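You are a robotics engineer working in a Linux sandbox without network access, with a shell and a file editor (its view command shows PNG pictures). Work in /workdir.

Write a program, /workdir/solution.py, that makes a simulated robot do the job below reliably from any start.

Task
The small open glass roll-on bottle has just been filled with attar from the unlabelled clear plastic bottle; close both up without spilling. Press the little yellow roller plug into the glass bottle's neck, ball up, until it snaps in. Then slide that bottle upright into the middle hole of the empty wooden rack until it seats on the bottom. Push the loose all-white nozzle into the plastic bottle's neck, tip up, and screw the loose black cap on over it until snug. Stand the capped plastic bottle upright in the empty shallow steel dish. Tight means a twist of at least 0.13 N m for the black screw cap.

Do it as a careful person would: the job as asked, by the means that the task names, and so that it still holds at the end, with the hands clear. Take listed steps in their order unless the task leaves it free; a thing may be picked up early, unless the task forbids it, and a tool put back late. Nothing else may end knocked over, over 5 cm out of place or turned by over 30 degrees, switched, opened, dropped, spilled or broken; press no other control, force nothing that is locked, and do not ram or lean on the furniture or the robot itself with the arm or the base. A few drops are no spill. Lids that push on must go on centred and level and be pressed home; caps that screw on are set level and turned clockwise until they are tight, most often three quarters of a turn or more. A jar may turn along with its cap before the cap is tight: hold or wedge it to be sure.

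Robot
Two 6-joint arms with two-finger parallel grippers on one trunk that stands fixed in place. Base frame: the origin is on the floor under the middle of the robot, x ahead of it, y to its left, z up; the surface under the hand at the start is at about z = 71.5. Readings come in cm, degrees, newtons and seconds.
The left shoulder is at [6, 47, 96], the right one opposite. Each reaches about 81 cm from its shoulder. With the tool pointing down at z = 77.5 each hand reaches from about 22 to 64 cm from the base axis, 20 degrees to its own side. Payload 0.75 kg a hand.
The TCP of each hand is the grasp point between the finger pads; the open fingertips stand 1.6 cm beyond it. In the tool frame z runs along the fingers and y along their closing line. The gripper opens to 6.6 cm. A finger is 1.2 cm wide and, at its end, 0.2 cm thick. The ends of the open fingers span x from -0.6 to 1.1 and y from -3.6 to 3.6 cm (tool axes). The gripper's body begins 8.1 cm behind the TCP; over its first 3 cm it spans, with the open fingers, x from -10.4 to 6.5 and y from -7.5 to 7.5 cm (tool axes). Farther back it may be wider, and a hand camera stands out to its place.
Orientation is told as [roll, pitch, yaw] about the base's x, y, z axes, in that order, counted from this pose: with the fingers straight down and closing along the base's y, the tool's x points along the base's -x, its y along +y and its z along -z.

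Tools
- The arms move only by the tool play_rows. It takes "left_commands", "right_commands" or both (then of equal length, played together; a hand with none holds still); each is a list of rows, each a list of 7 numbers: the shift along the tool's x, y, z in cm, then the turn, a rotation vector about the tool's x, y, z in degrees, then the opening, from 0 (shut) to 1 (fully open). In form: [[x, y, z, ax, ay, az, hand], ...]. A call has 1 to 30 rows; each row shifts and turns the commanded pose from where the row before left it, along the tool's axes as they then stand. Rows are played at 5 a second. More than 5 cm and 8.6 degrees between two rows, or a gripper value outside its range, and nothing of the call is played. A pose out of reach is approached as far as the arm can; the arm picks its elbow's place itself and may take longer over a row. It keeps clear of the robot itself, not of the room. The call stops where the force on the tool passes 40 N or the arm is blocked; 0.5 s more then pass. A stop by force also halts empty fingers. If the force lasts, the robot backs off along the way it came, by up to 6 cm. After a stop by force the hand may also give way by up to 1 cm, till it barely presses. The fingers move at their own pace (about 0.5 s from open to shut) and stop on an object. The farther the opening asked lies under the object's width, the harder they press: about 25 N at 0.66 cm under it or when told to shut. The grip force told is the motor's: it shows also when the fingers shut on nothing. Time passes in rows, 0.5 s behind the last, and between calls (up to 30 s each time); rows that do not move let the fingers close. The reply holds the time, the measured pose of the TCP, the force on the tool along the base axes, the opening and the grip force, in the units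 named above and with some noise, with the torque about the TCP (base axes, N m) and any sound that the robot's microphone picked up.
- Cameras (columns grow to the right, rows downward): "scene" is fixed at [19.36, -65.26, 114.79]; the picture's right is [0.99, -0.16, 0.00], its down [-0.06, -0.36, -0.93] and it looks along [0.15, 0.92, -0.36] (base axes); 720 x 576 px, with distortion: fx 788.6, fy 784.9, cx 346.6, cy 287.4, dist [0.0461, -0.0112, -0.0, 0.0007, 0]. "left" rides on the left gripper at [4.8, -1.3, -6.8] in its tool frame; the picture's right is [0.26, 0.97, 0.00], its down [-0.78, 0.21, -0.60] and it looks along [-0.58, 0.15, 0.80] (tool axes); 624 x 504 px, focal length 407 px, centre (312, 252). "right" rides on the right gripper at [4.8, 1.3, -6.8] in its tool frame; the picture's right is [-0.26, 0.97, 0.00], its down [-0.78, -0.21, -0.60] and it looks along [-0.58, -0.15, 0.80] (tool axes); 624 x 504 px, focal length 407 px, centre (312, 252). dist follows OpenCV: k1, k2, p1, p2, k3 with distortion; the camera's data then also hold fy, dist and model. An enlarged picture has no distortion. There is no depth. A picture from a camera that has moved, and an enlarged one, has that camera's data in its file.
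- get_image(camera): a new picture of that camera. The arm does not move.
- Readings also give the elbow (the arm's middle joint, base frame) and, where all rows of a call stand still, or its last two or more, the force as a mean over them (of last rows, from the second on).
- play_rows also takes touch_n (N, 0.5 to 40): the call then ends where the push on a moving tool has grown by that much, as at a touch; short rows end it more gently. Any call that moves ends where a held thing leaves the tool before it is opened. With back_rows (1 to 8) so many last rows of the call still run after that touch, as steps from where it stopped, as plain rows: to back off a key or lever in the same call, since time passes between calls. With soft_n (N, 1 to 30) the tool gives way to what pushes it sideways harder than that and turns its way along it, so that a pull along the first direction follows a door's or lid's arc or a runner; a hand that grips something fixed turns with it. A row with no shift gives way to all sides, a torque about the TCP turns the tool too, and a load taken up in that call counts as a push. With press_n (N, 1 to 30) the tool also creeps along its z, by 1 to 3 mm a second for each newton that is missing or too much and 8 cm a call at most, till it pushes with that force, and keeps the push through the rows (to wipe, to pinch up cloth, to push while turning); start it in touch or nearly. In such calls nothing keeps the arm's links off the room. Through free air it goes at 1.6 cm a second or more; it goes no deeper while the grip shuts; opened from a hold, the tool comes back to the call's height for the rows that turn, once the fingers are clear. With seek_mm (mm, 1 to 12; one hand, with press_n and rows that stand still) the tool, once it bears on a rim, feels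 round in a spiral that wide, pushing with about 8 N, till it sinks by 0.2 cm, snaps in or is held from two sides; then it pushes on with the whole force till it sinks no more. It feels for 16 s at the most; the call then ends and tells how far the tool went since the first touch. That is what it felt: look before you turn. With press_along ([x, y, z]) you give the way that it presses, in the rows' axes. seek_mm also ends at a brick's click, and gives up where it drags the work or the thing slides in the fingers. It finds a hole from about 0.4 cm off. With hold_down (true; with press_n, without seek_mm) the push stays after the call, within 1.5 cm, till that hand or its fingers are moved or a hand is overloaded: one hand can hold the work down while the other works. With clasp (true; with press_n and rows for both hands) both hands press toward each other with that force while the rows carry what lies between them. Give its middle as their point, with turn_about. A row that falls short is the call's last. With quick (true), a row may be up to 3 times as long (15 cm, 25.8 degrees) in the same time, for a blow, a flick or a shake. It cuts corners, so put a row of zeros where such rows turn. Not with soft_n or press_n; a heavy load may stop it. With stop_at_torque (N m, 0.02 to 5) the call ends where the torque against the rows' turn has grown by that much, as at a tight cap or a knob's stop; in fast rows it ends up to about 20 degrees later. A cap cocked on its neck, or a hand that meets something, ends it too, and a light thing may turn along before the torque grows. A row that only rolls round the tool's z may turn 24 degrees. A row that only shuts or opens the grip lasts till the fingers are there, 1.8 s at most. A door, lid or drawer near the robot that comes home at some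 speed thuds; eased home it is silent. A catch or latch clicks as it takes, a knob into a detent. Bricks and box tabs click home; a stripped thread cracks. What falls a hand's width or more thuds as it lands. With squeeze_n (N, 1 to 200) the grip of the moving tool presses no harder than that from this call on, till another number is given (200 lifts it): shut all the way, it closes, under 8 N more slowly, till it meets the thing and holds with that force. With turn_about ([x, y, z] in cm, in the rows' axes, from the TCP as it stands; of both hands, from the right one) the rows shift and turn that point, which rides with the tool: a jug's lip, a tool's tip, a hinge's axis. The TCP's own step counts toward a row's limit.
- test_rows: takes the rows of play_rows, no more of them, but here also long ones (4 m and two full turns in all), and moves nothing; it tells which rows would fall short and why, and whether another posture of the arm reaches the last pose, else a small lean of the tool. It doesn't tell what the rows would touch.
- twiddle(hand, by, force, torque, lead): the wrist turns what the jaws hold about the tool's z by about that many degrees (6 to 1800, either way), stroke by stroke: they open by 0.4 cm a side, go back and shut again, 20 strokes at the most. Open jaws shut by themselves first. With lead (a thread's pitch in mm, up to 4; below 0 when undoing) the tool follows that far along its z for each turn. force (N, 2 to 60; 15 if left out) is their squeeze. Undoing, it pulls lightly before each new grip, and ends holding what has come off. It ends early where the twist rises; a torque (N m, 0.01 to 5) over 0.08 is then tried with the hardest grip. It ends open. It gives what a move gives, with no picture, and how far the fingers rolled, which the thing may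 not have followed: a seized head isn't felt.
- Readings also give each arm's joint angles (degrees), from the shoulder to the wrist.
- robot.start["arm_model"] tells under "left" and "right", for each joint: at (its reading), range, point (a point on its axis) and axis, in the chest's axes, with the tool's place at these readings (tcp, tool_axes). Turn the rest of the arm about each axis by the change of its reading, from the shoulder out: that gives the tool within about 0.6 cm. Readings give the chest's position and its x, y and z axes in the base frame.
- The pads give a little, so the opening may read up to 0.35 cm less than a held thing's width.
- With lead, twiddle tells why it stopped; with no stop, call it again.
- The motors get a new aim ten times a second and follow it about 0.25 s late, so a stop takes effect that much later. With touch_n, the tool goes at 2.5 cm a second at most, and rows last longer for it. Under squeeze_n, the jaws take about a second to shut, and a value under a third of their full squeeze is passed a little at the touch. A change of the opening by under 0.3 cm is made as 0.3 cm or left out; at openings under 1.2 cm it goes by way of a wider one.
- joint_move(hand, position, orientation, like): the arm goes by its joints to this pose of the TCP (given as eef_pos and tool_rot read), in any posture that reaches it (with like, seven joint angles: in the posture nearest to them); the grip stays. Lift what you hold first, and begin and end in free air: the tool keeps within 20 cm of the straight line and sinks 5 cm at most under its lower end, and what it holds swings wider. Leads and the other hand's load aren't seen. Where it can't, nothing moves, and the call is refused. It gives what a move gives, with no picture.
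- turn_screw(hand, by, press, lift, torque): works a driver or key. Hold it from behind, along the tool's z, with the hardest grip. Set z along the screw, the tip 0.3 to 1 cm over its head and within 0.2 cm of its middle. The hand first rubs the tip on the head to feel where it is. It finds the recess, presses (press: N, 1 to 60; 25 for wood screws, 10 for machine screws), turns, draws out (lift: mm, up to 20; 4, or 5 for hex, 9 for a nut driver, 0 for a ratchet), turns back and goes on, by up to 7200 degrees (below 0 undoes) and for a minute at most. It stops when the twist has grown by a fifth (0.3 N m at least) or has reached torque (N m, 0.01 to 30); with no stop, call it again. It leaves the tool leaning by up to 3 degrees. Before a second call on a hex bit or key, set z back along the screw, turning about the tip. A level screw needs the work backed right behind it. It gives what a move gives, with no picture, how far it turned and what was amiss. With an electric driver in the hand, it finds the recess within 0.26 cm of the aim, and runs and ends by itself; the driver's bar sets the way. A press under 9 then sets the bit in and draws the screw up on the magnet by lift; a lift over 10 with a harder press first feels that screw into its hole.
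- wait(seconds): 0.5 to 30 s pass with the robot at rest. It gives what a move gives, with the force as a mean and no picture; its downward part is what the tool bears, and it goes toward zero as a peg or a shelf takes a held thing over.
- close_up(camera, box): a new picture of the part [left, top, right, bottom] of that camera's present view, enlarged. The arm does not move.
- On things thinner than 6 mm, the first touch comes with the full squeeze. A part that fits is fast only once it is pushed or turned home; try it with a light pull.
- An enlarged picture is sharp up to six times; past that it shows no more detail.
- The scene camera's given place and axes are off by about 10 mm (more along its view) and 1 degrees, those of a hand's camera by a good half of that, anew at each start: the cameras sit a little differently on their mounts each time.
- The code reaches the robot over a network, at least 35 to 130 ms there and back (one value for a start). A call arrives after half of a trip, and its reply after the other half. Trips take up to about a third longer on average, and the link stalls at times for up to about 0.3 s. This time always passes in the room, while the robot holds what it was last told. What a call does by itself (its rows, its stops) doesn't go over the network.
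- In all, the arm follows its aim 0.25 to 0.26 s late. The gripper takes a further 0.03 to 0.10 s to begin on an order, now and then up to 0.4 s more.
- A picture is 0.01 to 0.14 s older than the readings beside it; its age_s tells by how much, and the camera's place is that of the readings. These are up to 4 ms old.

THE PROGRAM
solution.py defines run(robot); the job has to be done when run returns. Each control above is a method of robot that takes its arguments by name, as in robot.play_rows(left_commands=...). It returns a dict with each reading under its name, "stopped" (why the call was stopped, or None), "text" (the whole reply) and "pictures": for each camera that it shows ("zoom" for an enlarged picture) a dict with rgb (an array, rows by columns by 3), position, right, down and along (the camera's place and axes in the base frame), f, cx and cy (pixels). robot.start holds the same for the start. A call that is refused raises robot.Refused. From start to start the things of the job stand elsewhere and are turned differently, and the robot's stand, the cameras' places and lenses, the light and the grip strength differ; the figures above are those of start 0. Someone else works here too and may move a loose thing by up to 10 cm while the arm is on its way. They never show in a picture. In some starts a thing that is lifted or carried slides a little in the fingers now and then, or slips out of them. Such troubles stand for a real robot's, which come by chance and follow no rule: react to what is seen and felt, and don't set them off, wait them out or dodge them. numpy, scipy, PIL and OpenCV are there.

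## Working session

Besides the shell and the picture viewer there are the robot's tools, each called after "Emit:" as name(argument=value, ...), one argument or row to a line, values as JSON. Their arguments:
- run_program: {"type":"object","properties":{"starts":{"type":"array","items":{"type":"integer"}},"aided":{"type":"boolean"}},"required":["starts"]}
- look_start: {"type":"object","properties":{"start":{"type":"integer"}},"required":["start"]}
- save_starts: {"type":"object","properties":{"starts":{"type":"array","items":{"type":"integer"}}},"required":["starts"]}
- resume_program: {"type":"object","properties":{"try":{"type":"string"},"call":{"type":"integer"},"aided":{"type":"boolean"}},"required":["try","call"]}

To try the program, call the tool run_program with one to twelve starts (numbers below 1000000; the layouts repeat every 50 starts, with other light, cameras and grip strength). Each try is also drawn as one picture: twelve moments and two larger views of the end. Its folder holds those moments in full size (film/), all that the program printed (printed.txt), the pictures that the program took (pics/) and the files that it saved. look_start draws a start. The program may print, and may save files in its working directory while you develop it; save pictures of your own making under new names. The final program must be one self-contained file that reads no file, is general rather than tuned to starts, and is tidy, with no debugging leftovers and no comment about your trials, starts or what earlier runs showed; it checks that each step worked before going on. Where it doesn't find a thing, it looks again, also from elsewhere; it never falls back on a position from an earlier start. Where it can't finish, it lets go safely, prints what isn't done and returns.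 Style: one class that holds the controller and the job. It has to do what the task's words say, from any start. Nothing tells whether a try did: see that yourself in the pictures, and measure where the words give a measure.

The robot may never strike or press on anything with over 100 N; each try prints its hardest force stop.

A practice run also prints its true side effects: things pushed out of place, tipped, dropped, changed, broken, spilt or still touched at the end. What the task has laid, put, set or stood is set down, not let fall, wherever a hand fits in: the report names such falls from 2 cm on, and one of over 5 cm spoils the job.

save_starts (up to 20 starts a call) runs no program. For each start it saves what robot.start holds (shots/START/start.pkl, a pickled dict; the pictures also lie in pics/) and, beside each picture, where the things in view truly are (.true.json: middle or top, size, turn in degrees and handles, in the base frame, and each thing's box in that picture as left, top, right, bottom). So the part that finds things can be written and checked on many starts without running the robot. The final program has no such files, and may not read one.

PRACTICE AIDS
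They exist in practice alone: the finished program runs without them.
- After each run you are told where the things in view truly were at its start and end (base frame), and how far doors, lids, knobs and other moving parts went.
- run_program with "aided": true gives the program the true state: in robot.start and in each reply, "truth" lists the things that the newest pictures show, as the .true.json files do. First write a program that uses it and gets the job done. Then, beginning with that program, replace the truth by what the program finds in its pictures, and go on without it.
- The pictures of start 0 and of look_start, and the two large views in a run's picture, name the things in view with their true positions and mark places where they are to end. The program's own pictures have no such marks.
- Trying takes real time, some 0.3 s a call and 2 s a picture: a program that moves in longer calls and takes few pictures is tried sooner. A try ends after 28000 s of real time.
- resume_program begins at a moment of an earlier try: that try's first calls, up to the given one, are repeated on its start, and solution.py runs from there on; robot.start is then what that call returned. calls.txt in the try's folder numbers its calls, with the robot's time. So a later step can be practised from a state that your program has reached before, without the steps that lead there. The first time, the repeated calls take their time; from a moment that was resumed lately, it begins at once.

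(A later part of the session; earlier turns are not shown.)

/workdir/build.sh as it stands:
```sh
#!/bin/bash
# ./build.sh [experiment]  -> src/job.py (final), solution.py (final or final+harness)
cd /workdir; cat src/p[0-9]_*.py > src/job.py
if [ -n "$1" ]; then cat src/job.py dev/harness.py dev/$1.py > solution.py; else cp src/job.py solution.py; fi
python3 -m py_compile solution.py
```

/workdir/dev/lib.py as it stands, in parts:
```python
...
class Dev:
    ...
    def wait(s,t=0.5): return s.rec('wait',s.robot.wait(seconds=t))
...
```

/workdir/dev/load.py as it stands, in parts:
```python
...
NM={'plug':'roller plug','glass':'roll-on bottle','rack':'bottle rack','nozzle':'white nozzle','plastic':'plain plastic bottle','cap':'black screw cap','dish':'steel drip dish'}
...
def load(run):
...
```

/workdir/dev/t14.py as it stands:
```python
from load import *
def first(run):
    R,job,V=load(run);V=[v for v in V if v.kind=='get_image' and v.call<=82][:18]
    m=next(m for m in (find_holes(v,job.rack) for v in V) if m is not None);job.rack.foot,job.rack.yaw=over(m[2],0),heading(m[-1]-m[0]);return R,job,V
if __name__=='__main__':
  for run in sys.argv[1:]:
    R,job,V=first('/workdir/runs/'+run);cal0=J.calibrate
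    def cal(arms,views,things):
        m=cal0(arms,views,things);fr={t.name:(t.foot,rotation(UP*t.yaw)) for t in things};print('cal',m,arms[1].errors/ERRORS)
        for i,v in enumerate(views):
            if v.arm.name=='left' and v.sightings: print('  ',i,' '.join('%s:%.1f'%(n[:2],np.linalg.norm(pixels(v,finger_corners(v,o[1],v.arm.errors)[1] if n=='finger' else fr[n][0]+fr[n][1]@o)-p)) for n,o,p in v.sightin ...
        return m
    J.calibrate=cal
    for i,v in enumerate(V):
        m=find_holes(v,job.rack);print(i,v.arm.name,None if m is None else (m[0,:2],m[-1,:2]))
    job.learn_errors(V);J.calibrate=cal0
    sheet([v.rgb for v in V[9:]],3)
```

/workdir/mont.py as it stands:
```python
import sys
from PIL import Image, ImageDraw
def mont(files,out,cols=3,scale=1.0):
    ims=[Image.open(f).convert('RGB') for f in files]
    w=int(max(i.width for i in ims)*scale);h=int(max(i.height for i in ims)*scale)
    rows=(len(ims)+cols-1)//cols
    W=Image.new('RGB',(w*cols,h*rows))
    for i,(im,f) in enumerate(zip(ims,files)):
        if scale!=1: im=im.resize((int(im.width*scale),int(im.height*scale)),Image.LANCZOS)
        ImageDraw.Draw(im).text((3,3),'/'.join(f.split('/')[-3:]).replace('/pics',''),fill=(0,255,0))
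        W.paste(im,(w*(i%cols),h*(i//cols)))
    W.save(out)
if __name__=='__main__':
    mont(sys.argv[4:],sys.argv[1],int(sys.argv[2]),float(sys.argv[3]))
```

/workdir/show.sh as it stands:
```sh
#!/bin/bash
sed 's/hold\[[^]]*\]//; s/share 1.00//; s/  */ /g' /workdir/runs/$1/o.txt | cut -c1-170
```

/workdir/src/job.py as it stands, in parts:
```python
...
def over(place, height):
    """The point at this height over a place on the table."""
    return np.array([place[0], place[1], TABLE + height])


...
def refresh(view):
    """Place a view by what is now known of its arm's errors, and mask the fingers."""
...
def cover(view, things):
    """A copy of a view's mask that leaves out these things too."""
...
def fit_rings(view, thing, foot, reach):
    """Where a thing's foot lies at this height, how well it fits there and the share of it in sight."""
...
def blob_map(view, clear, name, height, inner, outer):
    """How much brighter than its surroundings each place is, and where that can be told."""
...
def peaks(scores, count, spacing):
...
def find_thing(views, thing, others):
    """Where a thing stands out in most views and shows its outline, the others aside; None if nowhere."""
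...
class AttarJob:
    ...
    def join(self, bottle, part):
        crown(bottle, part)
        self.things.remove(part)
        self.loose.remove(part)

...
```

```bash
cd /workdir; ./show.sh 039_start228 | grep -A45 -m1 'rack_glass' | grep -v 'play settle' | cut -c1-140; echo; ./show.sh 039_start216 | head -40 | cut -c1-150; ls runs/039_start216/*.jpg
```

```text
#190 t238 rack_glass
#196 t244 rack [0. 0. 0.] [5] rack[53.0, 6.0, 73.0]/0
#196 t244 pick left glass bottle yaw-59/lean25
#201 t249 measure glass bottle [33.98 0.25 71.5 ] moved [-0.1 0.28 0. ] fit 0.83 glas[34.2, 0.6, 74.8]/0
#204 t252 measure glass bottle [33.99 0.23 71.5 ] moved [ 0.01 -0.02 0. ] fit 0.80 glas[34.2, 0.6, 74.8]/0
#206 t254 /settle True [33.96 0.28 76.34] w3.68 F[-2.7, 6.8, -1.8] Mz0.06
#220 t266 /settle True [34.03 0.23 75.53] w3.68 F[-3.0, 6.1, 0.1] Mz0.09
#222 t268 /take [34.01 0.25 71.5 ] glas[34.1, 0.6, 74.9]/0 w1.70 F[-2.4, 5.6, 0.1] Mz-0.05
#222 t268 haul left [52.92 5.45 71.5 ] yaw-42/lean25 4.30
#230 t278 /settle False [52.91 5.33 75.63] glas[53.0, 5.9, 78.9]/0 w1.70 F[6.8, -7.6, -0.6] Mz-0.05
#238 t285 /settle True [52.95 5.45 74.75] glas[53.0, 6.0, 78.1]/0 w1.70 F[4.3, -3.8, -1.6] Mz0.00
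#243 t290 /settle False [53. 5.39 74.56] glas[53.1, 5.9, 77.9]/2 w1.70 F[4.4, -4.2, 3.7] Mz0.05
#243 t290 TROUBLE rack_glass the glass bottle doesn't go into the rack rack_glass:1141
#243 t290 clear_hands
#243 t290 haul left [33.99 0.23 71.5 ] yaw-59/lean25 1.20
#245 t294 !!MOVED rack [53. 6. 73.] rack[46.2, 4.6, 73.0]/0 [ 28.15 -41.91 96.63] [34.09 0.37 79.63]
#246 t295 set_down left [33.99 0.23 71.5 ] yaw-59/lean25
#248 t298 play lower [34.04 0.3 71.49] glas[34.1, 0.6, 74.9]/4 w1.66 F[-8.4, 14.7, 6.7] Mz0.01
#249 t298 play let_go [34.05 0.39 71.5 ] glas[34.2, 0.6, 74.9]/3 w1.66 F[0.9, -1.4, -1.4] Mz0.02
#251 t301 /release [34.01 0.29 80.31] w3.68 F[-0.5, 0.7, -10.0] Mz0.05
#252 t303 survey
#330 t407 rack [ 0.08 -0.04 0. ] [5, 5, 1, 0, 4, 4, 4, 3, 0, 5, 5, 5, 3, 5, 4, 3, 5, 0] rack[46.2, 4.6, 73.0]/0
#330 t407 stock dish [-0.25 -0.55] nozz [-0.01 -0.42] cap [-0.26 -0.43] plas None glas [-0.16 -0.41]
#330 t407 TROUBLE survey the plastic bottle isn't to be seen survey:776
#330 t407 clear_hands
#330 t407 survey
#408 t514 rack [-0.13 -0.03 0. ] [5, 5, 1, 0, 4, 5, 4, 3, 0, 5, 5, 5, 3, 5, 4, 3, 5, 0] rack[46.2, 4.6, 73.0]/0
#408 t514 stock dish [-0.22 -0.53] nozz [-0.02 -0.41] cap [-0.26 -0.43] plas None glas [-0.18 -0.41]
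#408 t514 TROUBLE survey the plastic bottle isn't to be seen survey:776
#408 t514 clear_hands
#408 t514 survey
#486 t621 rack [ 0.07 -0.23 0. ] [5, 5, 1, 0, 4, 5, 4, 3, 0, 5, 5, 5, 3, 5, 4, 3, 5, 0] rack[46.2, 4.6, 73.0]/0
#486 t621 stock dish [-0.25 -0.54] nozz [-0.01 -0.4 ] cap [-0.27 -0.43] plas None glas [-0.15 -0.4 ]
#486 t621 TROUBLE survey the plastic bottle isn't to be seen survey:776
#486 t621 clear_hands
#486 t621 survey
#564 t728 rack [-0.13 -0.04 0. ] [5, 5, 1, 0, 4, 4, 4, 3, 0, 5, 5, 5, 3, 5, 4, 3, 5, 0] rack[46.2, 4.6, 73.0]/0
#564 t728 stock dish [-0.23 -0.53] nozz [-0.01 -0.4 ] cap [-0.27 -0.42] plas None glas [-0.16 -0.39]
#564 t728 TROUBLE survey the plastic bottle isn't to be seen survey:776

#0 t0 clear_hands
#0 t0 survey
#78 t100 calibrate 0.14 [17, 17] [-0.03 -0.01 0.03] [ 0.02 -0.06 0.01] max sigma [2.3, 1.5]
#78 t100 stock dish [0.72 0.07] plug [ 0.71 -0.17] nozz [ 0.64 -0.27] cap [ 0.87 -0.15]
#78 t100 calibrate 0.30 [46, 52] [-0.04 0.05 0.02] [ 0.1 -0.04 0.04] max sigma [2.6, 1.7]
#78 t100 calibrate 0.32 [46, 52] [-0.04 0.04 0.02] [ 0.1 -0.04 0.05] max sigma [2.6, 1.7]
#78 t100 stock dish [0.44 0.12] plug [0.24 0.02] nozz [ 0.19 -0.03] cap [ 0.41 -0.04] plas [ 0.22 -0.11] glas [ 0.49 -0.15]
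#78 t100 plug_glass
#78 t100 pick right glass bottle yaw131/lean30
#85 t122 measure glass bottle [20.97 -2.44 71.5 ] moved [-0.12 0.01 0. ] fit 0.31 glas[20.6, -2.3, 74.8]/0
#88 t124 measure glass bottle [21. -3.01 71.5 ] moved [ 0.03 -0.57 0. ] fit 0.13 glas[20.6, -2.3, 74.8]/0
#88 t124 TROUBLE plug_glass the glass bottle isn't where it was measure:823 < pick:930 < bring:1010 < plug_glass:1130
#88 t124 clear_hands
#89 t126 survey
#165 t225 calibrate 0.17 [21, 27] [-0.02 0.05 0.02] [ 0.06 -0.06 0. ] max sigma [2.3, 1.7]
#165 t225 stock dish [ 0.53 -0.09] plug [ 0.27 -0.17] nozz [ 0.25 -0.22] cap [ 0.46 -0.25]
#165 t225 calibrate 0.31 [47, 56] [-0.03 0.06 0.01] [ 0.11 -0.04 0.01] max sigma [2.6, 1.7]
#165 t225 calibrate 0.32 [47, 56] [-0.03 0.04 0.01] [ 0.11 -0.04 0.01] max sigma [2.6, 1.7]
#165 t225 stock dish [0.51 0.09] plug [ 0.27 -0.01] nozz [ 0.24 -0.04] cap [ 0.44 -0.05] plas [ 0.27 -0.08] glas [ 0.37 -0.14]
#165 t225 plug_glass
#165 t225 pick right glass bottle yaw146/lean35
#172 t246 measure glass bottle [21.34 -2.78 71.5 ] moved [ 0.37 -0.34 0. ] fit 0.31 share 0.76 glas[20.6, -2.3, 74.8]/0
#175 t249 measure glass bottle [21.51 -3.06 71.5 ] moved [ 0.17 -0.27 0. ] fit 0.25 glas[20.6, -2.3, 74.8]/0
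#175 t249 TROUBLE plug_glass the glass bottle isn't where it was measure:823 < pick:930 < bring:1010 < plug_glass:1130
#175 t249 clear_hands
#176 t251 survey
#252 t351 calibrate 0.16 [26, 27] [-0. 0.06 0.02] [ 0.06 -0.07 0. ] max sigma [2.3, 1.7]
#252 t351 stock dish [0.5 0.03] plug [ 0.25 -0.07] nozz [ 0.23 -0.13] cap [ 0.43 -0.14]
#252 t351 calibrate 0.34 [47, 56] [-0.04 0.07 0. ] [ 0.1 -0.02 0.02] max sigma [2.6, 1.7]
#252 t351 calibrate 0.37 [47, 56] [-0.03 0.06 0. ] [ 0.1 -0.02 0.02] max sigma [2.6, 1.7]
#252 t351 stock dish [0.48 0.02] plug [ 0.28 -0.07] nozz [ 0.25 -0.1 ] cap [ 0.43 -0.13] plas [ 0.25 -0.15] glas None
#252 t351 TROUBLE survey the glass bottle isn't to be seen survey:776
#252 t351 clear_hands
#252 t351 survey
#330 t462 calibrate 0.17 [26, 27] [-0.03 0.05 0.01] [ 0.07 -0.05 -0.01] max sigma [2.3, 1.7]
#330 t462 stock dish [0.55 0.19] plug [0.3 0.06] nozz [0.28 0.02] cap [0.48 0.01]
#330 t462 calibrate 0.31 [47, 57] [-0.05 0.06 0.01] [ 0.11 -0.04 0.01] max sigma [2.6, 1.7]
#330 t462 calibrate 0.29 [47, 57] [-0.06 0.06 0.01] [ 0.1 -0.04 0.01] max sigma [2.6, 1.7]
#330 t462 stock dish [0.5 0.11] plug [0.3 0. ] nozz [ 0.27 -0.04] cap [ 0.45 -0.04] plas [ 0.28 -0.06] glas [ 0.53 -0.13]
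#330 t462 plug_glass
runs/039_start216/v085.jpg
runs/039_start216/v088.jpg
runs/039_start216/v172.jpg
runs/039_start216/v175.jpg
runs/039_start216/v337.jpg
runs/039_start216/v340.jpg
runs/039_start216/v424.jpg
runs/039_start216/v427.jpg
```

```bash
cd /workdir; python3 mont.py m1.png 2 0.8 runs/039_start216/v085.jpg runs/039_start216/v088.jpg runs/039_start216/v172.jpg runs/039_start216/v175.jpg; python3 - <<'E'
import json
L=json.load(open('/workdir/layouts.json'));print(type(L));k=list(L)[16] if isinstance(L,dict) else 16;print(k,L[k])
E
cat dev/plan.py
```

```text
<class 'dict'>
16 {'plug': [38.0, 11.0], 'glass': [20.6, -2.3], 'rack': [48.0, 11.0], 'nozzle': [33.0, 15.0], 'plastic': [26.4, 6.7], 'cap': [33.0, -11.0], 'dish': [43.6, -16.5]}
from load import *
import json
L=json.load(open('/workdir/layouts.json'));D=pickle.load(open('/workdir/runs/038_start209/log.pkl','rb'))
def sh(A): return '%d/%d'%(yaw_of(A)/DEG,round(lean_of(A)/DEG))
class Mock(AttarJob):
    def pick(s,arm,t,A,tip=TIP):
        arm.load=t;s.out.append('%s:%s%s'%(arm.name[0].upper(),t.name[:3],'' if abs(lean_of(A))<.01 else '^%d'%round(lean_of(A)/DEG)));arm.hold=TIP+A.T@(-UP*t.grip);arm.joints=posture(arm,t.foot,A,arm.hold)
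    def haul(s,arm,g,A,above):
        s.out[-1]+='>(%d,%d)h%d'%(g[0],g[1],s.headroom(arm,g,A,above));arm.load.foot=g.copy()
    def set_down(s,arm,f,A,l=0): arm.load.foot=f.copy();arm.load=None
    def inspect(s,*a): pass
    def check_hold(s,*a): pass
    def press_in(s,arm,part,bottle):
        assert s.stance(arm,part,part.foot) is not None and s.takes(arm,bottle,bottle.foot,part) is not None
        s.out.append('%s[%s]'%(arm.name[0].upper(),part.name[:3]));s.join(bottle,part)
for k in (sys.argv[1:] or L):
    j=Mock(SimpleNamespace(start=D['start']));j.out=[];t0=time.time()
    for n in NM: getattr(j,n).foot=over(L[k][n],0)
    j.rack.yaw=np.pi/2;j.edge=j.rack.foot[0]-30
    try:
        j.plug_glass();a,A=j.fetch(j.glass,j.rack);j.set_down(a,j.rack.foot+UP*.8,A);j.fit_nozzle()
        a=j.within_reach(j.cap);b=j.plastic;j.bring(b,lambda f:j.can_steady(b,f) and apart(a.shoulder,f)<REACH);j.out.append(a.name[0].upper()+'[cap]');j.join(b,j.cap)
        j.bring(b,lambda f:j.can_steady(b,f));j.fetch(b,j.dish)
    except Trouble as e: j.out.append('TROUBLE %s'%e)
    print(k,' '.join(j.out),'%.0fs'%(time.time()-t0))
```

View /workdir/m1.png

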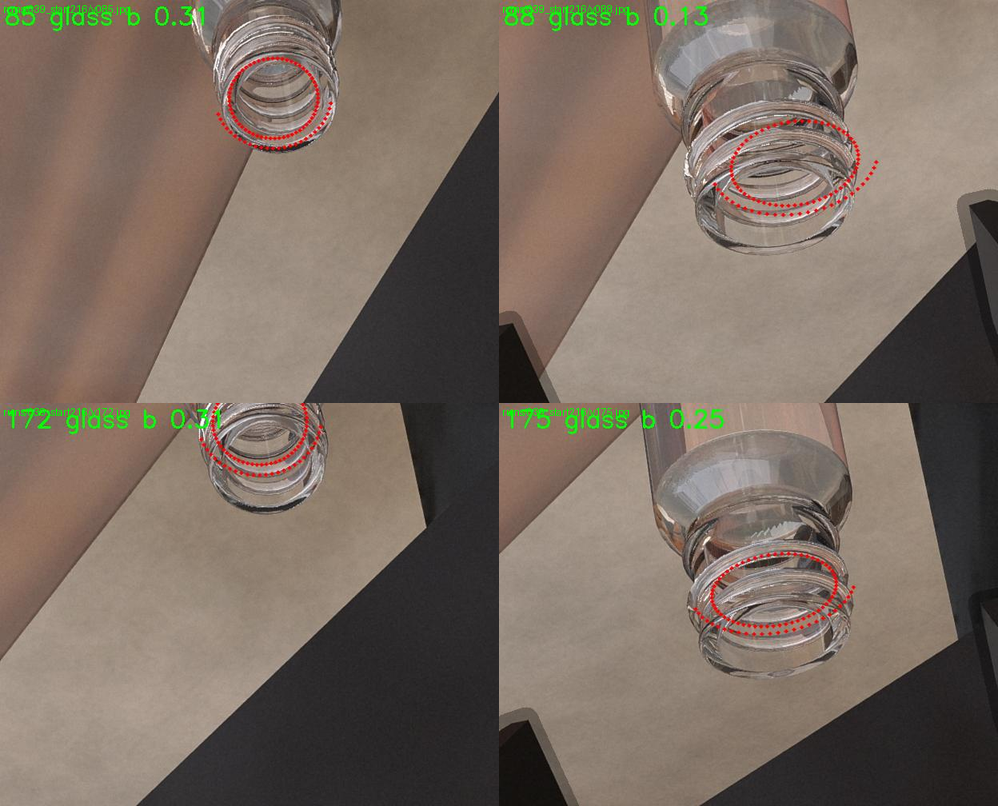

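```bash
cd /workdir; cat dev/load.py dev/ed.py; cat dev/t16.py; head -12 dev/harness.py | cut -c1-220; sed -n 310,346p src/p2_vision.py
```

```text
import sys,pickle,glob,os,time; sys.path.insert(0,'/workdir/src')
import job as J
from job import *
from PIL import Image
np.set_printoptions(precision=2,suppress=True,linewidth=200)
NM={'plug':'roller plug','glass':'roll-on bottle','rack':'bottle rack','nozzle':'white nozzle','plastic':'plain plastic bottle','cap':'black screw cap','dish':'steel drip dish'}
def pics(run):
    return sorted((f for f in glob.glob(run+'/pics/*.png') if not os.path.basename(f).startswith('000')),key=lambda f:int(os.path.basename(f).split('_')[0]))
class Replay:
    """answers calls from a recorded log, in order; only pictures are taken at face value"""
    class Refused(Exception): pass
    def __init__(s,run):
        D=pickle.load(open(run+'/log.pkl','rb'));s.start=D['start'];s.log=D['log'];F=iter(pics(run));s.T={t['name']:t for t in s.start.get('truth',[])};s.T0=dict(s.T)
        for n,kw,r in s.log:
            for c,p in (r or {}).get('pictures',{}).items(): p['file']=next(F)
            for t in (r or {}).get('truth',[]): s.T0.setdefault(t['name'],t)
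    def c(s,n): return np.array(s.T0[NM[n]]['centre'])
def load(run):
    R=Replay(run);job=AttarJob(R);V=[]
    for i,(n,kw,r) in enumerate(R.log):
        if r is None: continue
        for t in r.get('truth',[]): R.T[t['name']]=t
        if 'time' in r: last=r
        if n in('get_image','close_up') and kw['camera']!='scene':
            job.read(last);arm=getattr(job,kw['camera']);p=dict(list(r['pictures'].values())[0]);p['rgb']=np.array(Image.open(p['file']))
            axes=camera_axes(p)@arm.sight.T;arm.joints=solve(arm,p['position']-axes@arm.eye,axes,arm.joints)[0]
            v=make_view(arm,p,job.width(arm));v.file=p['file'];v.kind=n;v.T=dict(R.T);v.call=i+1;V.append(v)
    return R,job,V
RUNS=sorted(glob.glob('/workdir/runs/028_*'))
def sheet(ims,cols,name='/workdir/m1.png'):
    h,w=ims[0].shape[:2];ims=[cv2.resize(i if i.ndim==3 else np.dstack([i]*3),(w,h)) for i in ims];ims+=[0*ims[0]]*(-len(ims)%cols)
    Image.fromarray(np.clip(np.vstack([np.hstack(ims[i:i+cols]) for i in range(0,len(ims),cols)]),0,255).astype(np.uint8)).save(name)
def sub(p,*pairs):
    p='/workdir/'+p;s=open(p).read()
    for a,b in pairs:
        assert s.count(a)==1,(p,a,s.count(a));s=s.replace(a,b)
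    open(p,'w').write(s)
def cut(p,a,b,new):
    p='/workdir/'+p;s=open(p).read();i=s.index(a);j=s.index(b,i) if b else len(s);open(p,'w').write(s[:i]+new+s[j:])
from t14 import *
cal0=J.calibrate
for run in sorted(glob.glob('/workdir/runs/028_*')+glob.glob('/workdir/runs/037_*')):
    R,job,V=first(run);out=[]
    def cal(arms,views,things):
        m=cal0(arms,views,things);fr={t.name:(t.foot,rotation(UP*t.yaw)) for t in things}
        res=[np.linalg.norm(pixels(v,finger_corners(v,o[1],v.arm.errors)[1] if n=='finger' else fr[n][0]+fr[n][1]@o)-p) for v in views for n,o,p in v.sightings]
        out.append((np.percentile(res,[50,90,100]),[round(((a.errors/ERRORS)**2).sum()) for a in arms],[sum(len(v.sightings) for v in views if v.arm is a) for a in arms]));return m
    J.calibrate=cal
    try: job.learn_errors(V)
    except Trouble as e: print(e)
    print(run[-12:],*out[0],'|',*out[-1])

# ======== development harness (not part of the final file)
import pickle, traceback, time as _time
from PIL import Image
np.set_printoptions(precision=2, suppress=True, linewidth=200)
NM={'plug':'roller plug','glass':'roll-on bottle','rack':'bottle rack','nozzle':'white nozzle','plastic':'plain plastic bottle','cap':'black screw cap','dish':'steel drip dish'}
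class Recorder:
    def __init__(s, robot):
        s._r=robot; s.Refused=robot.Refused; s.start=robot.start; s.log=[]; s.T={t['name']:t for t in robot.start.get('truth',[])}; s.out=open('o.txt','w'); s.t=0; s.states={}
    def __getattr__(s, name):
        def call(**kw):
            try: r=getattr(s._r,name)(**kw)
        tip = finger_corners(blend, side, blend.arm.errors)[1]
        sight(blend, "finger", [0, side, 0], tip, finger_outline(blend, side), reach)


def calibrate(arms, views, things):
    """Fit the arms' errors and the things' places to all sightings. Returns the miss that few exceed, in pixels."""
    count = len(arms) * len(ERRORS)
    first = np.concatenate([arm.errors / ERRORS for arm in arms] + [np.r_[t.foot[:2], t.yaw] for t in things])

    def misses(values):
        for arm, errors in zip(arms, values[:count].reshape(len(arms), -1)):
            arm.errors = errors * ERRORS
        for thing, place in zip(things, values[count:].reshape(-1, 3)):
            thing.foot, thing.yaw = over(place, 0), place[2]
        frames = {thing.name: (thing.foot, rotation(UP * thing.yaw)) for thing in things}
        found = [values[:count], 0.1 * (values - first)[count:]]
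        for view in filter(lambda view: view.sightings, views):
            view.eye, view.axes = camera_pose(view.arm, view.joints, view.arm.errors, view.torques)
            points = [finger_corners(view, offset[1], view.arm.errors)[1] if name == "finger"
                      else frames[name][0] + frames[name][1] @ offset for name, offset, _ in view.sightings]
            found.append((pixels(view, np.array(points)) - [pixel for _, _, pixel in view.sightings]).ravel() / 0.5)
        return np.concatenate(found)

    values = first
    for _ in range(12):
        now = misses(values)
        slopes = np.array([misses(values + nudge) - now for nudge in 1e-5 * np.eye(len(values))]).T / 1e-5
        weights = 1 / (1 + (now / max(2.0, 4 * np.median(np.abs(now[len(values):])))) ** 2)
        weights[:len(values)] = 1
        step = np.linalg.solve(slopes.T * weights @ slopes, -slopes.T * weights @ now)
        values = values + step
        if np.abs(step).max() < 0.02:
            break
    left = misses(values)[len(values):]
    for view in views:
        refresh(view)
    return 0.5 * np.percentile(np.abs(left), 90)
```

```bash
cd /workdir/dev; cat > t18.py <<'E'
from load import *
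def surveys(run):
    R,job,V=load(run);D=pickle.load(open(run+'/log.pkl','rb'));S=sorted(D['states'].items())
    for (a,(n,_)),(b,(m,st)) in zip(S,S[1:]):
        vs=[v for v in V if a<v.call<=b and v.kind=='get_image']
        if len(vs)<15: continue
        st=pickle.loads(st)
        for v in vs: v.arm=st[v.arm.name];refresh(v)
        yield st,vs,vs[-1].T
if __name__=='__main__':
  for run in sys.argv[1:]:
    for k,(st,vs,T) in enumerate(surveys(run)):
        if k>2: break
        out=[]
        for n in('plastic','glass'):
            t=st[n]
            if t not in st.get('loose',[t]): continue
            for rack in (1,0):
                others=[st[m] for m in('rack','dish','plug','nozzle','cap','plastic')[1-rack:] if m!=n and st[m].foot is not None and st[m] in st['things']]
                f=find_thing(vs,t,others);ref=st['rack'].foot[:2]-T[NM['rack']]['centre'][:2]
                out.append('%s%d %s'%(n[:2],rack,None if f is None else '%.2f'%np.linalg.norm(f[:2]-T[NM[n]]['centre'][:2]-ref)))
        print(run[-12:],k,*out,flush=True)
E
time python3 t18.py ../runs/039_start228 ../runs/039_start216 ../runs/039_start208 ../runs/039_start20[039] ../runs/039_start21[47]
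```

```text
039_start228 0 pl1 0.19 pl0 0.15 gl1 0.20 gl0 0.20
039_start228 1 pl1 None pl0 0.12 gl1 0.05 gl0 0.05
039_start228 2 pl1 None pl0 0.10 gl1 0.05 gl0 0.05
039_start216 0 pl1 0.22 pl0 0.22 gl1 0.39 gl0 0.39
039_start216 1 pl1 0.18 pl0 0.18 gl1 0.27 gl0 0.27
039_start216 2 pl1 0.15 pl0 0.15 gl1 None gl0 None
039_start208 0 pl1 0.20 pl0 0.20 gl1 0.12 gl0 0.12
039_start208 1 pl1 0.35 pl0 0.35 gl1 0.09 gl0 0.09
039_start208 2 pl1 0.14 pl0 0.14 gl1 0.13 gl0 0.13
039_start200 0 pl1 0.12 pl0 0.12 gl1 0.07 gl0 0.07
039_start203 0 pl1 0.29 pl0 0.29 gl1 0.38 gl0 0.38
039_start203 1 pl1 0.24 pl0 0.24 gl1 0.20 gl0 0.20
039_start203 2 pl1 0.24 pl0 0.24 gl1 0.18 gl0 0.18
039_start209 0 pl1 0.03 pl0 0.03 gl1 0.06 gl0 0.06
039_start214 0 pl1 0.09 pl0 0.09 gl1 0.04 gl0 0.04
039_start217 0 pl1 0.13 pl0 0.13 gl1 0.11 gl0 0.11
real	0m36.569s
user	0m36.765s
sys	0m1.028s
```

```bash
cd /workdir/dev; cat > t19.py <<'E'
from t18 import *
for run in sys.argv[2:]:
    for k,(st,vs,T) in enumerate(surveys(run)):
        if k>3: break
        n=sys.argv[1];t=st[n]
        if t not in st.get('loose',[t]) or len(t.profile)>3: continue
        others=[st[m] for m in('dish','plug','nozzle','cap','plastic') if m!=n and st[m].foot is not None and st[m] in st['things']]
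        votes,count=[],2
        for view in vs:
            scores,seen=blob_map(view,cover(view,others),*t.blob[:4]);votes.append(np.clip(scores/t.blob[4],0,1));count=count+seen
        out=[]
        for place,score in peaks(cv2.blur((np.sum(votes,axis=0)-np.max(votes,axis=0))/count,(3,3)),4,3.0):
            F=[fit_rings(view,t,over(place,0),0.8) for view in vs];F=[f for f in F if f[2]>.6]
            if len(F)<2: out.append('-');continue
            feet=np.array([f[0] for f in F]);m=np.median(feet,0);agree=np.linalg.norm(feet-m,axis=1)<.25
            out.append('%s%.2f*%.2f a%d/%d'%('>' if np.linalg.norm(place-T[NM[n]]['centre'][:2])<1.5 else ' ',score,np.median([f[1] for f in F]),agree.sum(),len(F)))
        print(run[-3:],k,' | '.join(out),flush=True)
E
python3 t19.py glass ../runs/039_start2{16,28,00,03,09,14,17} ../runs/038_start2{01,04,05}
```

```text
216 0 >0.25*0.24 a3/7 |  0.11*0.16 a0/6 |  0.08*0.13 a1/3 |  0.03*0.07 a0/5
216 1 >0.16*0.41 a4/8 |  0.13*0.12 a1/3 |  0.08*0.16 a0/6 |  0.04*0.07 a1/11
216 2 >0.17*0.21 a3/7 |  0.09*0.12 a0/3 |  0.08*0.17 a0/6 |  0.04*0.07 a2/11
216 3 >0.18*0.40 a3/6 |  0.10*0.16 a0/6 |  0.09*0.12 a0/3 |  0.04*0.08 a1/11
228 0 >0.65*0.42 a8/13 |  0.16*0.08 a3/4 |  0.13*0.13 a2/3 |  0.05*0.11 a1/12
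200 0 >0.62*0.39 a8/12 |  0.06*0.11 a0/3 |  0.06*0.13 a0/14 |  0.04*0.18 a1/9
203 0 >0.41*0.33 a6/8 |  0.15*0.12 a1/3 |  0.14*0.12 a2/5 |  0.06*0.17 a1/5
203 1 >0.75*0.45 a13/14 |  0.09*0.12 a1/3 |  0.09*0.13 a1/3 |  0.04*0.12 a0/3
203 2 >0.75*0.47 a11/14 |  0.10*0.12 a1/3 |  0.04*0.16 a1/3 |  0.04*0.15 a0/5
203 3 >0.74*0.43 a12/14 |  0.10*0.13 a1/3 |  0.06*0.16 a1/3 |  0.05*0.11 a0/4
209 0 >0.36*0.27 a3/8 |  0.17*0.11 a0/3 |  0.07*0.14 a1/5 |  0.03*0.07 a1/10
214 0 >0.72*0.49 a13/14 |  0.15*0.13 a1/3 |  0.05*0.14 a0/9 |  0.04*0.08 a1/12
217 0 >0.36*0.26 a4/6 |  0.10*0.10 a0/3 |  0.08*0.12 a0/5 |  0.04*0.22 a0/8
201 0 >0.57*0.35 a6/10 |  0.19*0.10 a2/3 |  0.07*0.14 a1/3 |  0.04*0.08 a1/4
204 0 >0.52*0.39 a7/11 |  0.11*0.11 a1/3 |  0.08*0.12 a3/4 |  0.06*0.13 a0/4Traceback (most recent call last):
  File "/workdir/dev/t19.py", line 3, in <module>
    for k,(st,vs,T) in enumerate(surveys(run)):
                       ~~~~~~~~~^^^^^^^^^^^^^^
  File "/workdir/dev/t18.py", line 3, in surveys
    R,job,V=load(run);D=pickle.load(open(run+'/log.pkl','rb'));S=sorted(D['states'].items())
            ~~~~^^^^^
  File "/workdir/dev/load.py", line 19, in load
    R=Replay(run);job=AttarJob(R);V=[]
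  File "/workdir/dev/load.py", line 13, in __init__
    D=pickle.load(open(run+'/log.pkl','rb'));s.start=D['start'];s.log=D['log'];F=iter(pics(run));s.T={t['name']:t for t in s.start.get('truth',[])};s.T0=dict(s.T)
                  ~~~~^^^^^^^^^^^^^^^^^^^^^
FileNotFoundError: [Errno 2] No such file or directory: '../runs/038_start205/log.pkl'
```

```bash
cd /workdir; cat > dev/x_c.py <<'E'
def run(robot):
    D=pickle.load(open('/workdir/runs/039_start203/log.pkl','rb'));rows=D['log'][131][1]['left_commands'];out=open('o.txt','w')
    def say(r):
        t=[x for x in r.get('truth',[]) if 'plug' in x['name']]
        print(r['time'],r['left_eef_pos'],r['left_tool_rot'],r['left_grip_width'],r['left_gripper_force'],[(x['centre'],x['tilt']) for x in t],r['stopped'],'thud' in r['text'],file=out,flush=True)
    say(robot.start)
    p=robot.close_up(camera='left',box=[230,250,420,400])
    for i in range(0,18,3):
        say(robot.play_rows(left_commands=rows[i:i+3]))
    for i in range(4): say(robot.wait(seconds=2))
    robot.close_up(camera='left',box=[230,250,420,400])
E
./build.sh x_c
```

```text
(no output)
```

Emit:
resume_program(
  try="039_start203",
  call=131,
  aided=true,
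)

```text
start 203: the program ran to its end; ended at 191 s after 12 calls; force stops 0; side effects: vial/roller was not pressed home; picture: runs/040_start203/film.png
truly, at the start (base frame, cm): roller plug middle [38.0, 6.0, 72.3], turned -90.0 degrees; roll-on bottle middle [29.1, -11.7, 74.8], turned -118.0 degrees; third rack hole top [48.0, 6.0, 72.3], turned -90.0 degrees; plain plastic bottle middle [30.0, 0.8, 76.1], turned -68.0 degrees; steel drip dish middle [44.5, -11.0, 72.4], turned -90.0 degrees; white nozzle middle [33.0, 10.0, 72.6], turned -90.0 degrees; black screw cap middle [33.0, -16.0, 72.8], turned -90.0 degrees; bottle rack middle [48.0, 6.0, 73.0], turned -90.0 degrees; small glass beaker middle [54.0, -33.0, 74.4], turned -90.0 degrees; tester card middle [53.0, -19.0, 71.5], turned -95.0 degrees; felt pen middle [51.4, 21.1, 71.9], turned 8.0 degrees; syringe plunger middle [58.4, 20.3, 72.4], slid to -0.0 (shut 0.0, open 5.8); syringe middle [58.6, 22.2, 72.4], turned -96.0 degrees; small steel funnel middle [64.0, -28.5, 73.5], turned -90.0 degrees; sponge middle [56.0, -44.5, 72.8]
truly, at the end (base frame, cm): roller plug middle [40.6, 12.8, 72.1], turned -178.0 degrees; roll-on bottle middle [35.4, 1.3, 74.8], turned -42.0 degrees; third rack hole top [48.0, 6.0, 72.3], turned -90.0 degrees; plain plastic bottle middle [30.0, 0.8, 76.1], turned -68.0 degrees; steel drip dish middle [44.5, -11.0, 72.4], turned -90.0 degrees; white nozzle middle [33.0, 10.0, 72.6], turned -90.0 degrees; bottle rack middle [48.0, 6.0, 73.0], turned -90.0 degrees; black screw cap middle [33.0, -16.0, 72.8], turned -90.0 degrees; felt pen middle [51.4, 21.1, 71.9], turned 8.0 degrees; tester card middle [53.0, -19.0, 71.5], turned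 -95.0 degrees; tester card middle [31.0, -55.0, 71.5], turned -90.0 degrees; syringe plunger middle [58.4, 20.3, 72.4], slid to -0.0 (shut 0.0, open 5.8); syringe middle [58.6, 22.2, 72.4], turned -96.0 degrees; small glass beaker middle [54.0, -33.0, 74.4], turned -90.0 degrees; sponge middle [56.0, -44.5, 72.8]; kitchen scale tare button middle [49.9, -66.0, 73.4], slid to -0.0 (shut 0.0, open 0.2)
truly, parts that move: syringe plunger slides from 0 (shut) to 58 (open) mm: -0 at the start, -0 to -0 on the way, -0 at the end; kitchen scale tare button slides from 0 (shut) to 2 (open) mm: -0 at the start, -0 to -0 on the way, -0 at the end
```

```bash
cd /workdir; cat runs/040_start203/o.txt; ls runs/040_start203/pics; python3 mont.py m1.png 2 0.7 $(ls runs/040_start203/pics/*zoom*.png)
```

```text
172.1 [38.13, 5.59, 83.5] [-1.5, 0.6, -106.2] 0.87 32.7 [([38.2, 5.8, 81.4], 3)] None False
173.5 [38.08, 4.92, 83.59] [-1.2, 1.0, -86.0] 0.87 32.9 [([38.0, 5.2, 81.5], 3)] None False
174.7 [38.25, 4.22, 83.54] [-0.9, 0.9, -65.9] 0.87 33.0 [([38.0, 4.5, 81.4], 3)] None False
176.7 [38.22, 3.49, 83.54] [-0.5, 1.2, -45.4] 0.0 25.8 [([42.3, 12.4, 72.1], 80)] stopped in row 3 (left hand): the held thing left the tool; the commanded pose is now the measured one True
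177.9 [38.29, 2.96, 84.19] [-0.4, 0.7, -25.4] 0.0 25.7 [([40.6, 12.8, 72.1], 80)] None False
179.1 [38.24, 2.33, 84.18] [0.0, 0.9, -5.3] 0.0 25.8 [([40.6, 12.8, 72.1], 80)] None False
180.3 [38.08, 1.82, 84.11] [0.1, 0.8, 8.4] 0.0 25.5 [([40.6, 12.8, 72.1], 80)] None False
182.9 [38.09, 1.77, 84.14] [0.1, 0.7, 8.4] 0.0 25.7 [([40.6, 12.8, 72.1], 80)] None False
185.5 [38.09, 1.75, 84.17] [0.1, 0.7, 8.3] 0.0 25.6 [([40.6, 12.8, 72.1], 80)] None False
188.1 [38.09, 1.73, 84.16] [0.1, 0.7, 8.3] 0.0 25.4 [([40.6, 12.8, 72.1], 80)] None False
190.7 [38.09, 1.71, 84.15] [0.1, 0.7, 8.3] 0.0 25.8 [([40.6, 12.8, 72.1], 80)] None False
158_zoom.json
158_zoom.png
170_zoom.json
170_zoom.png
```

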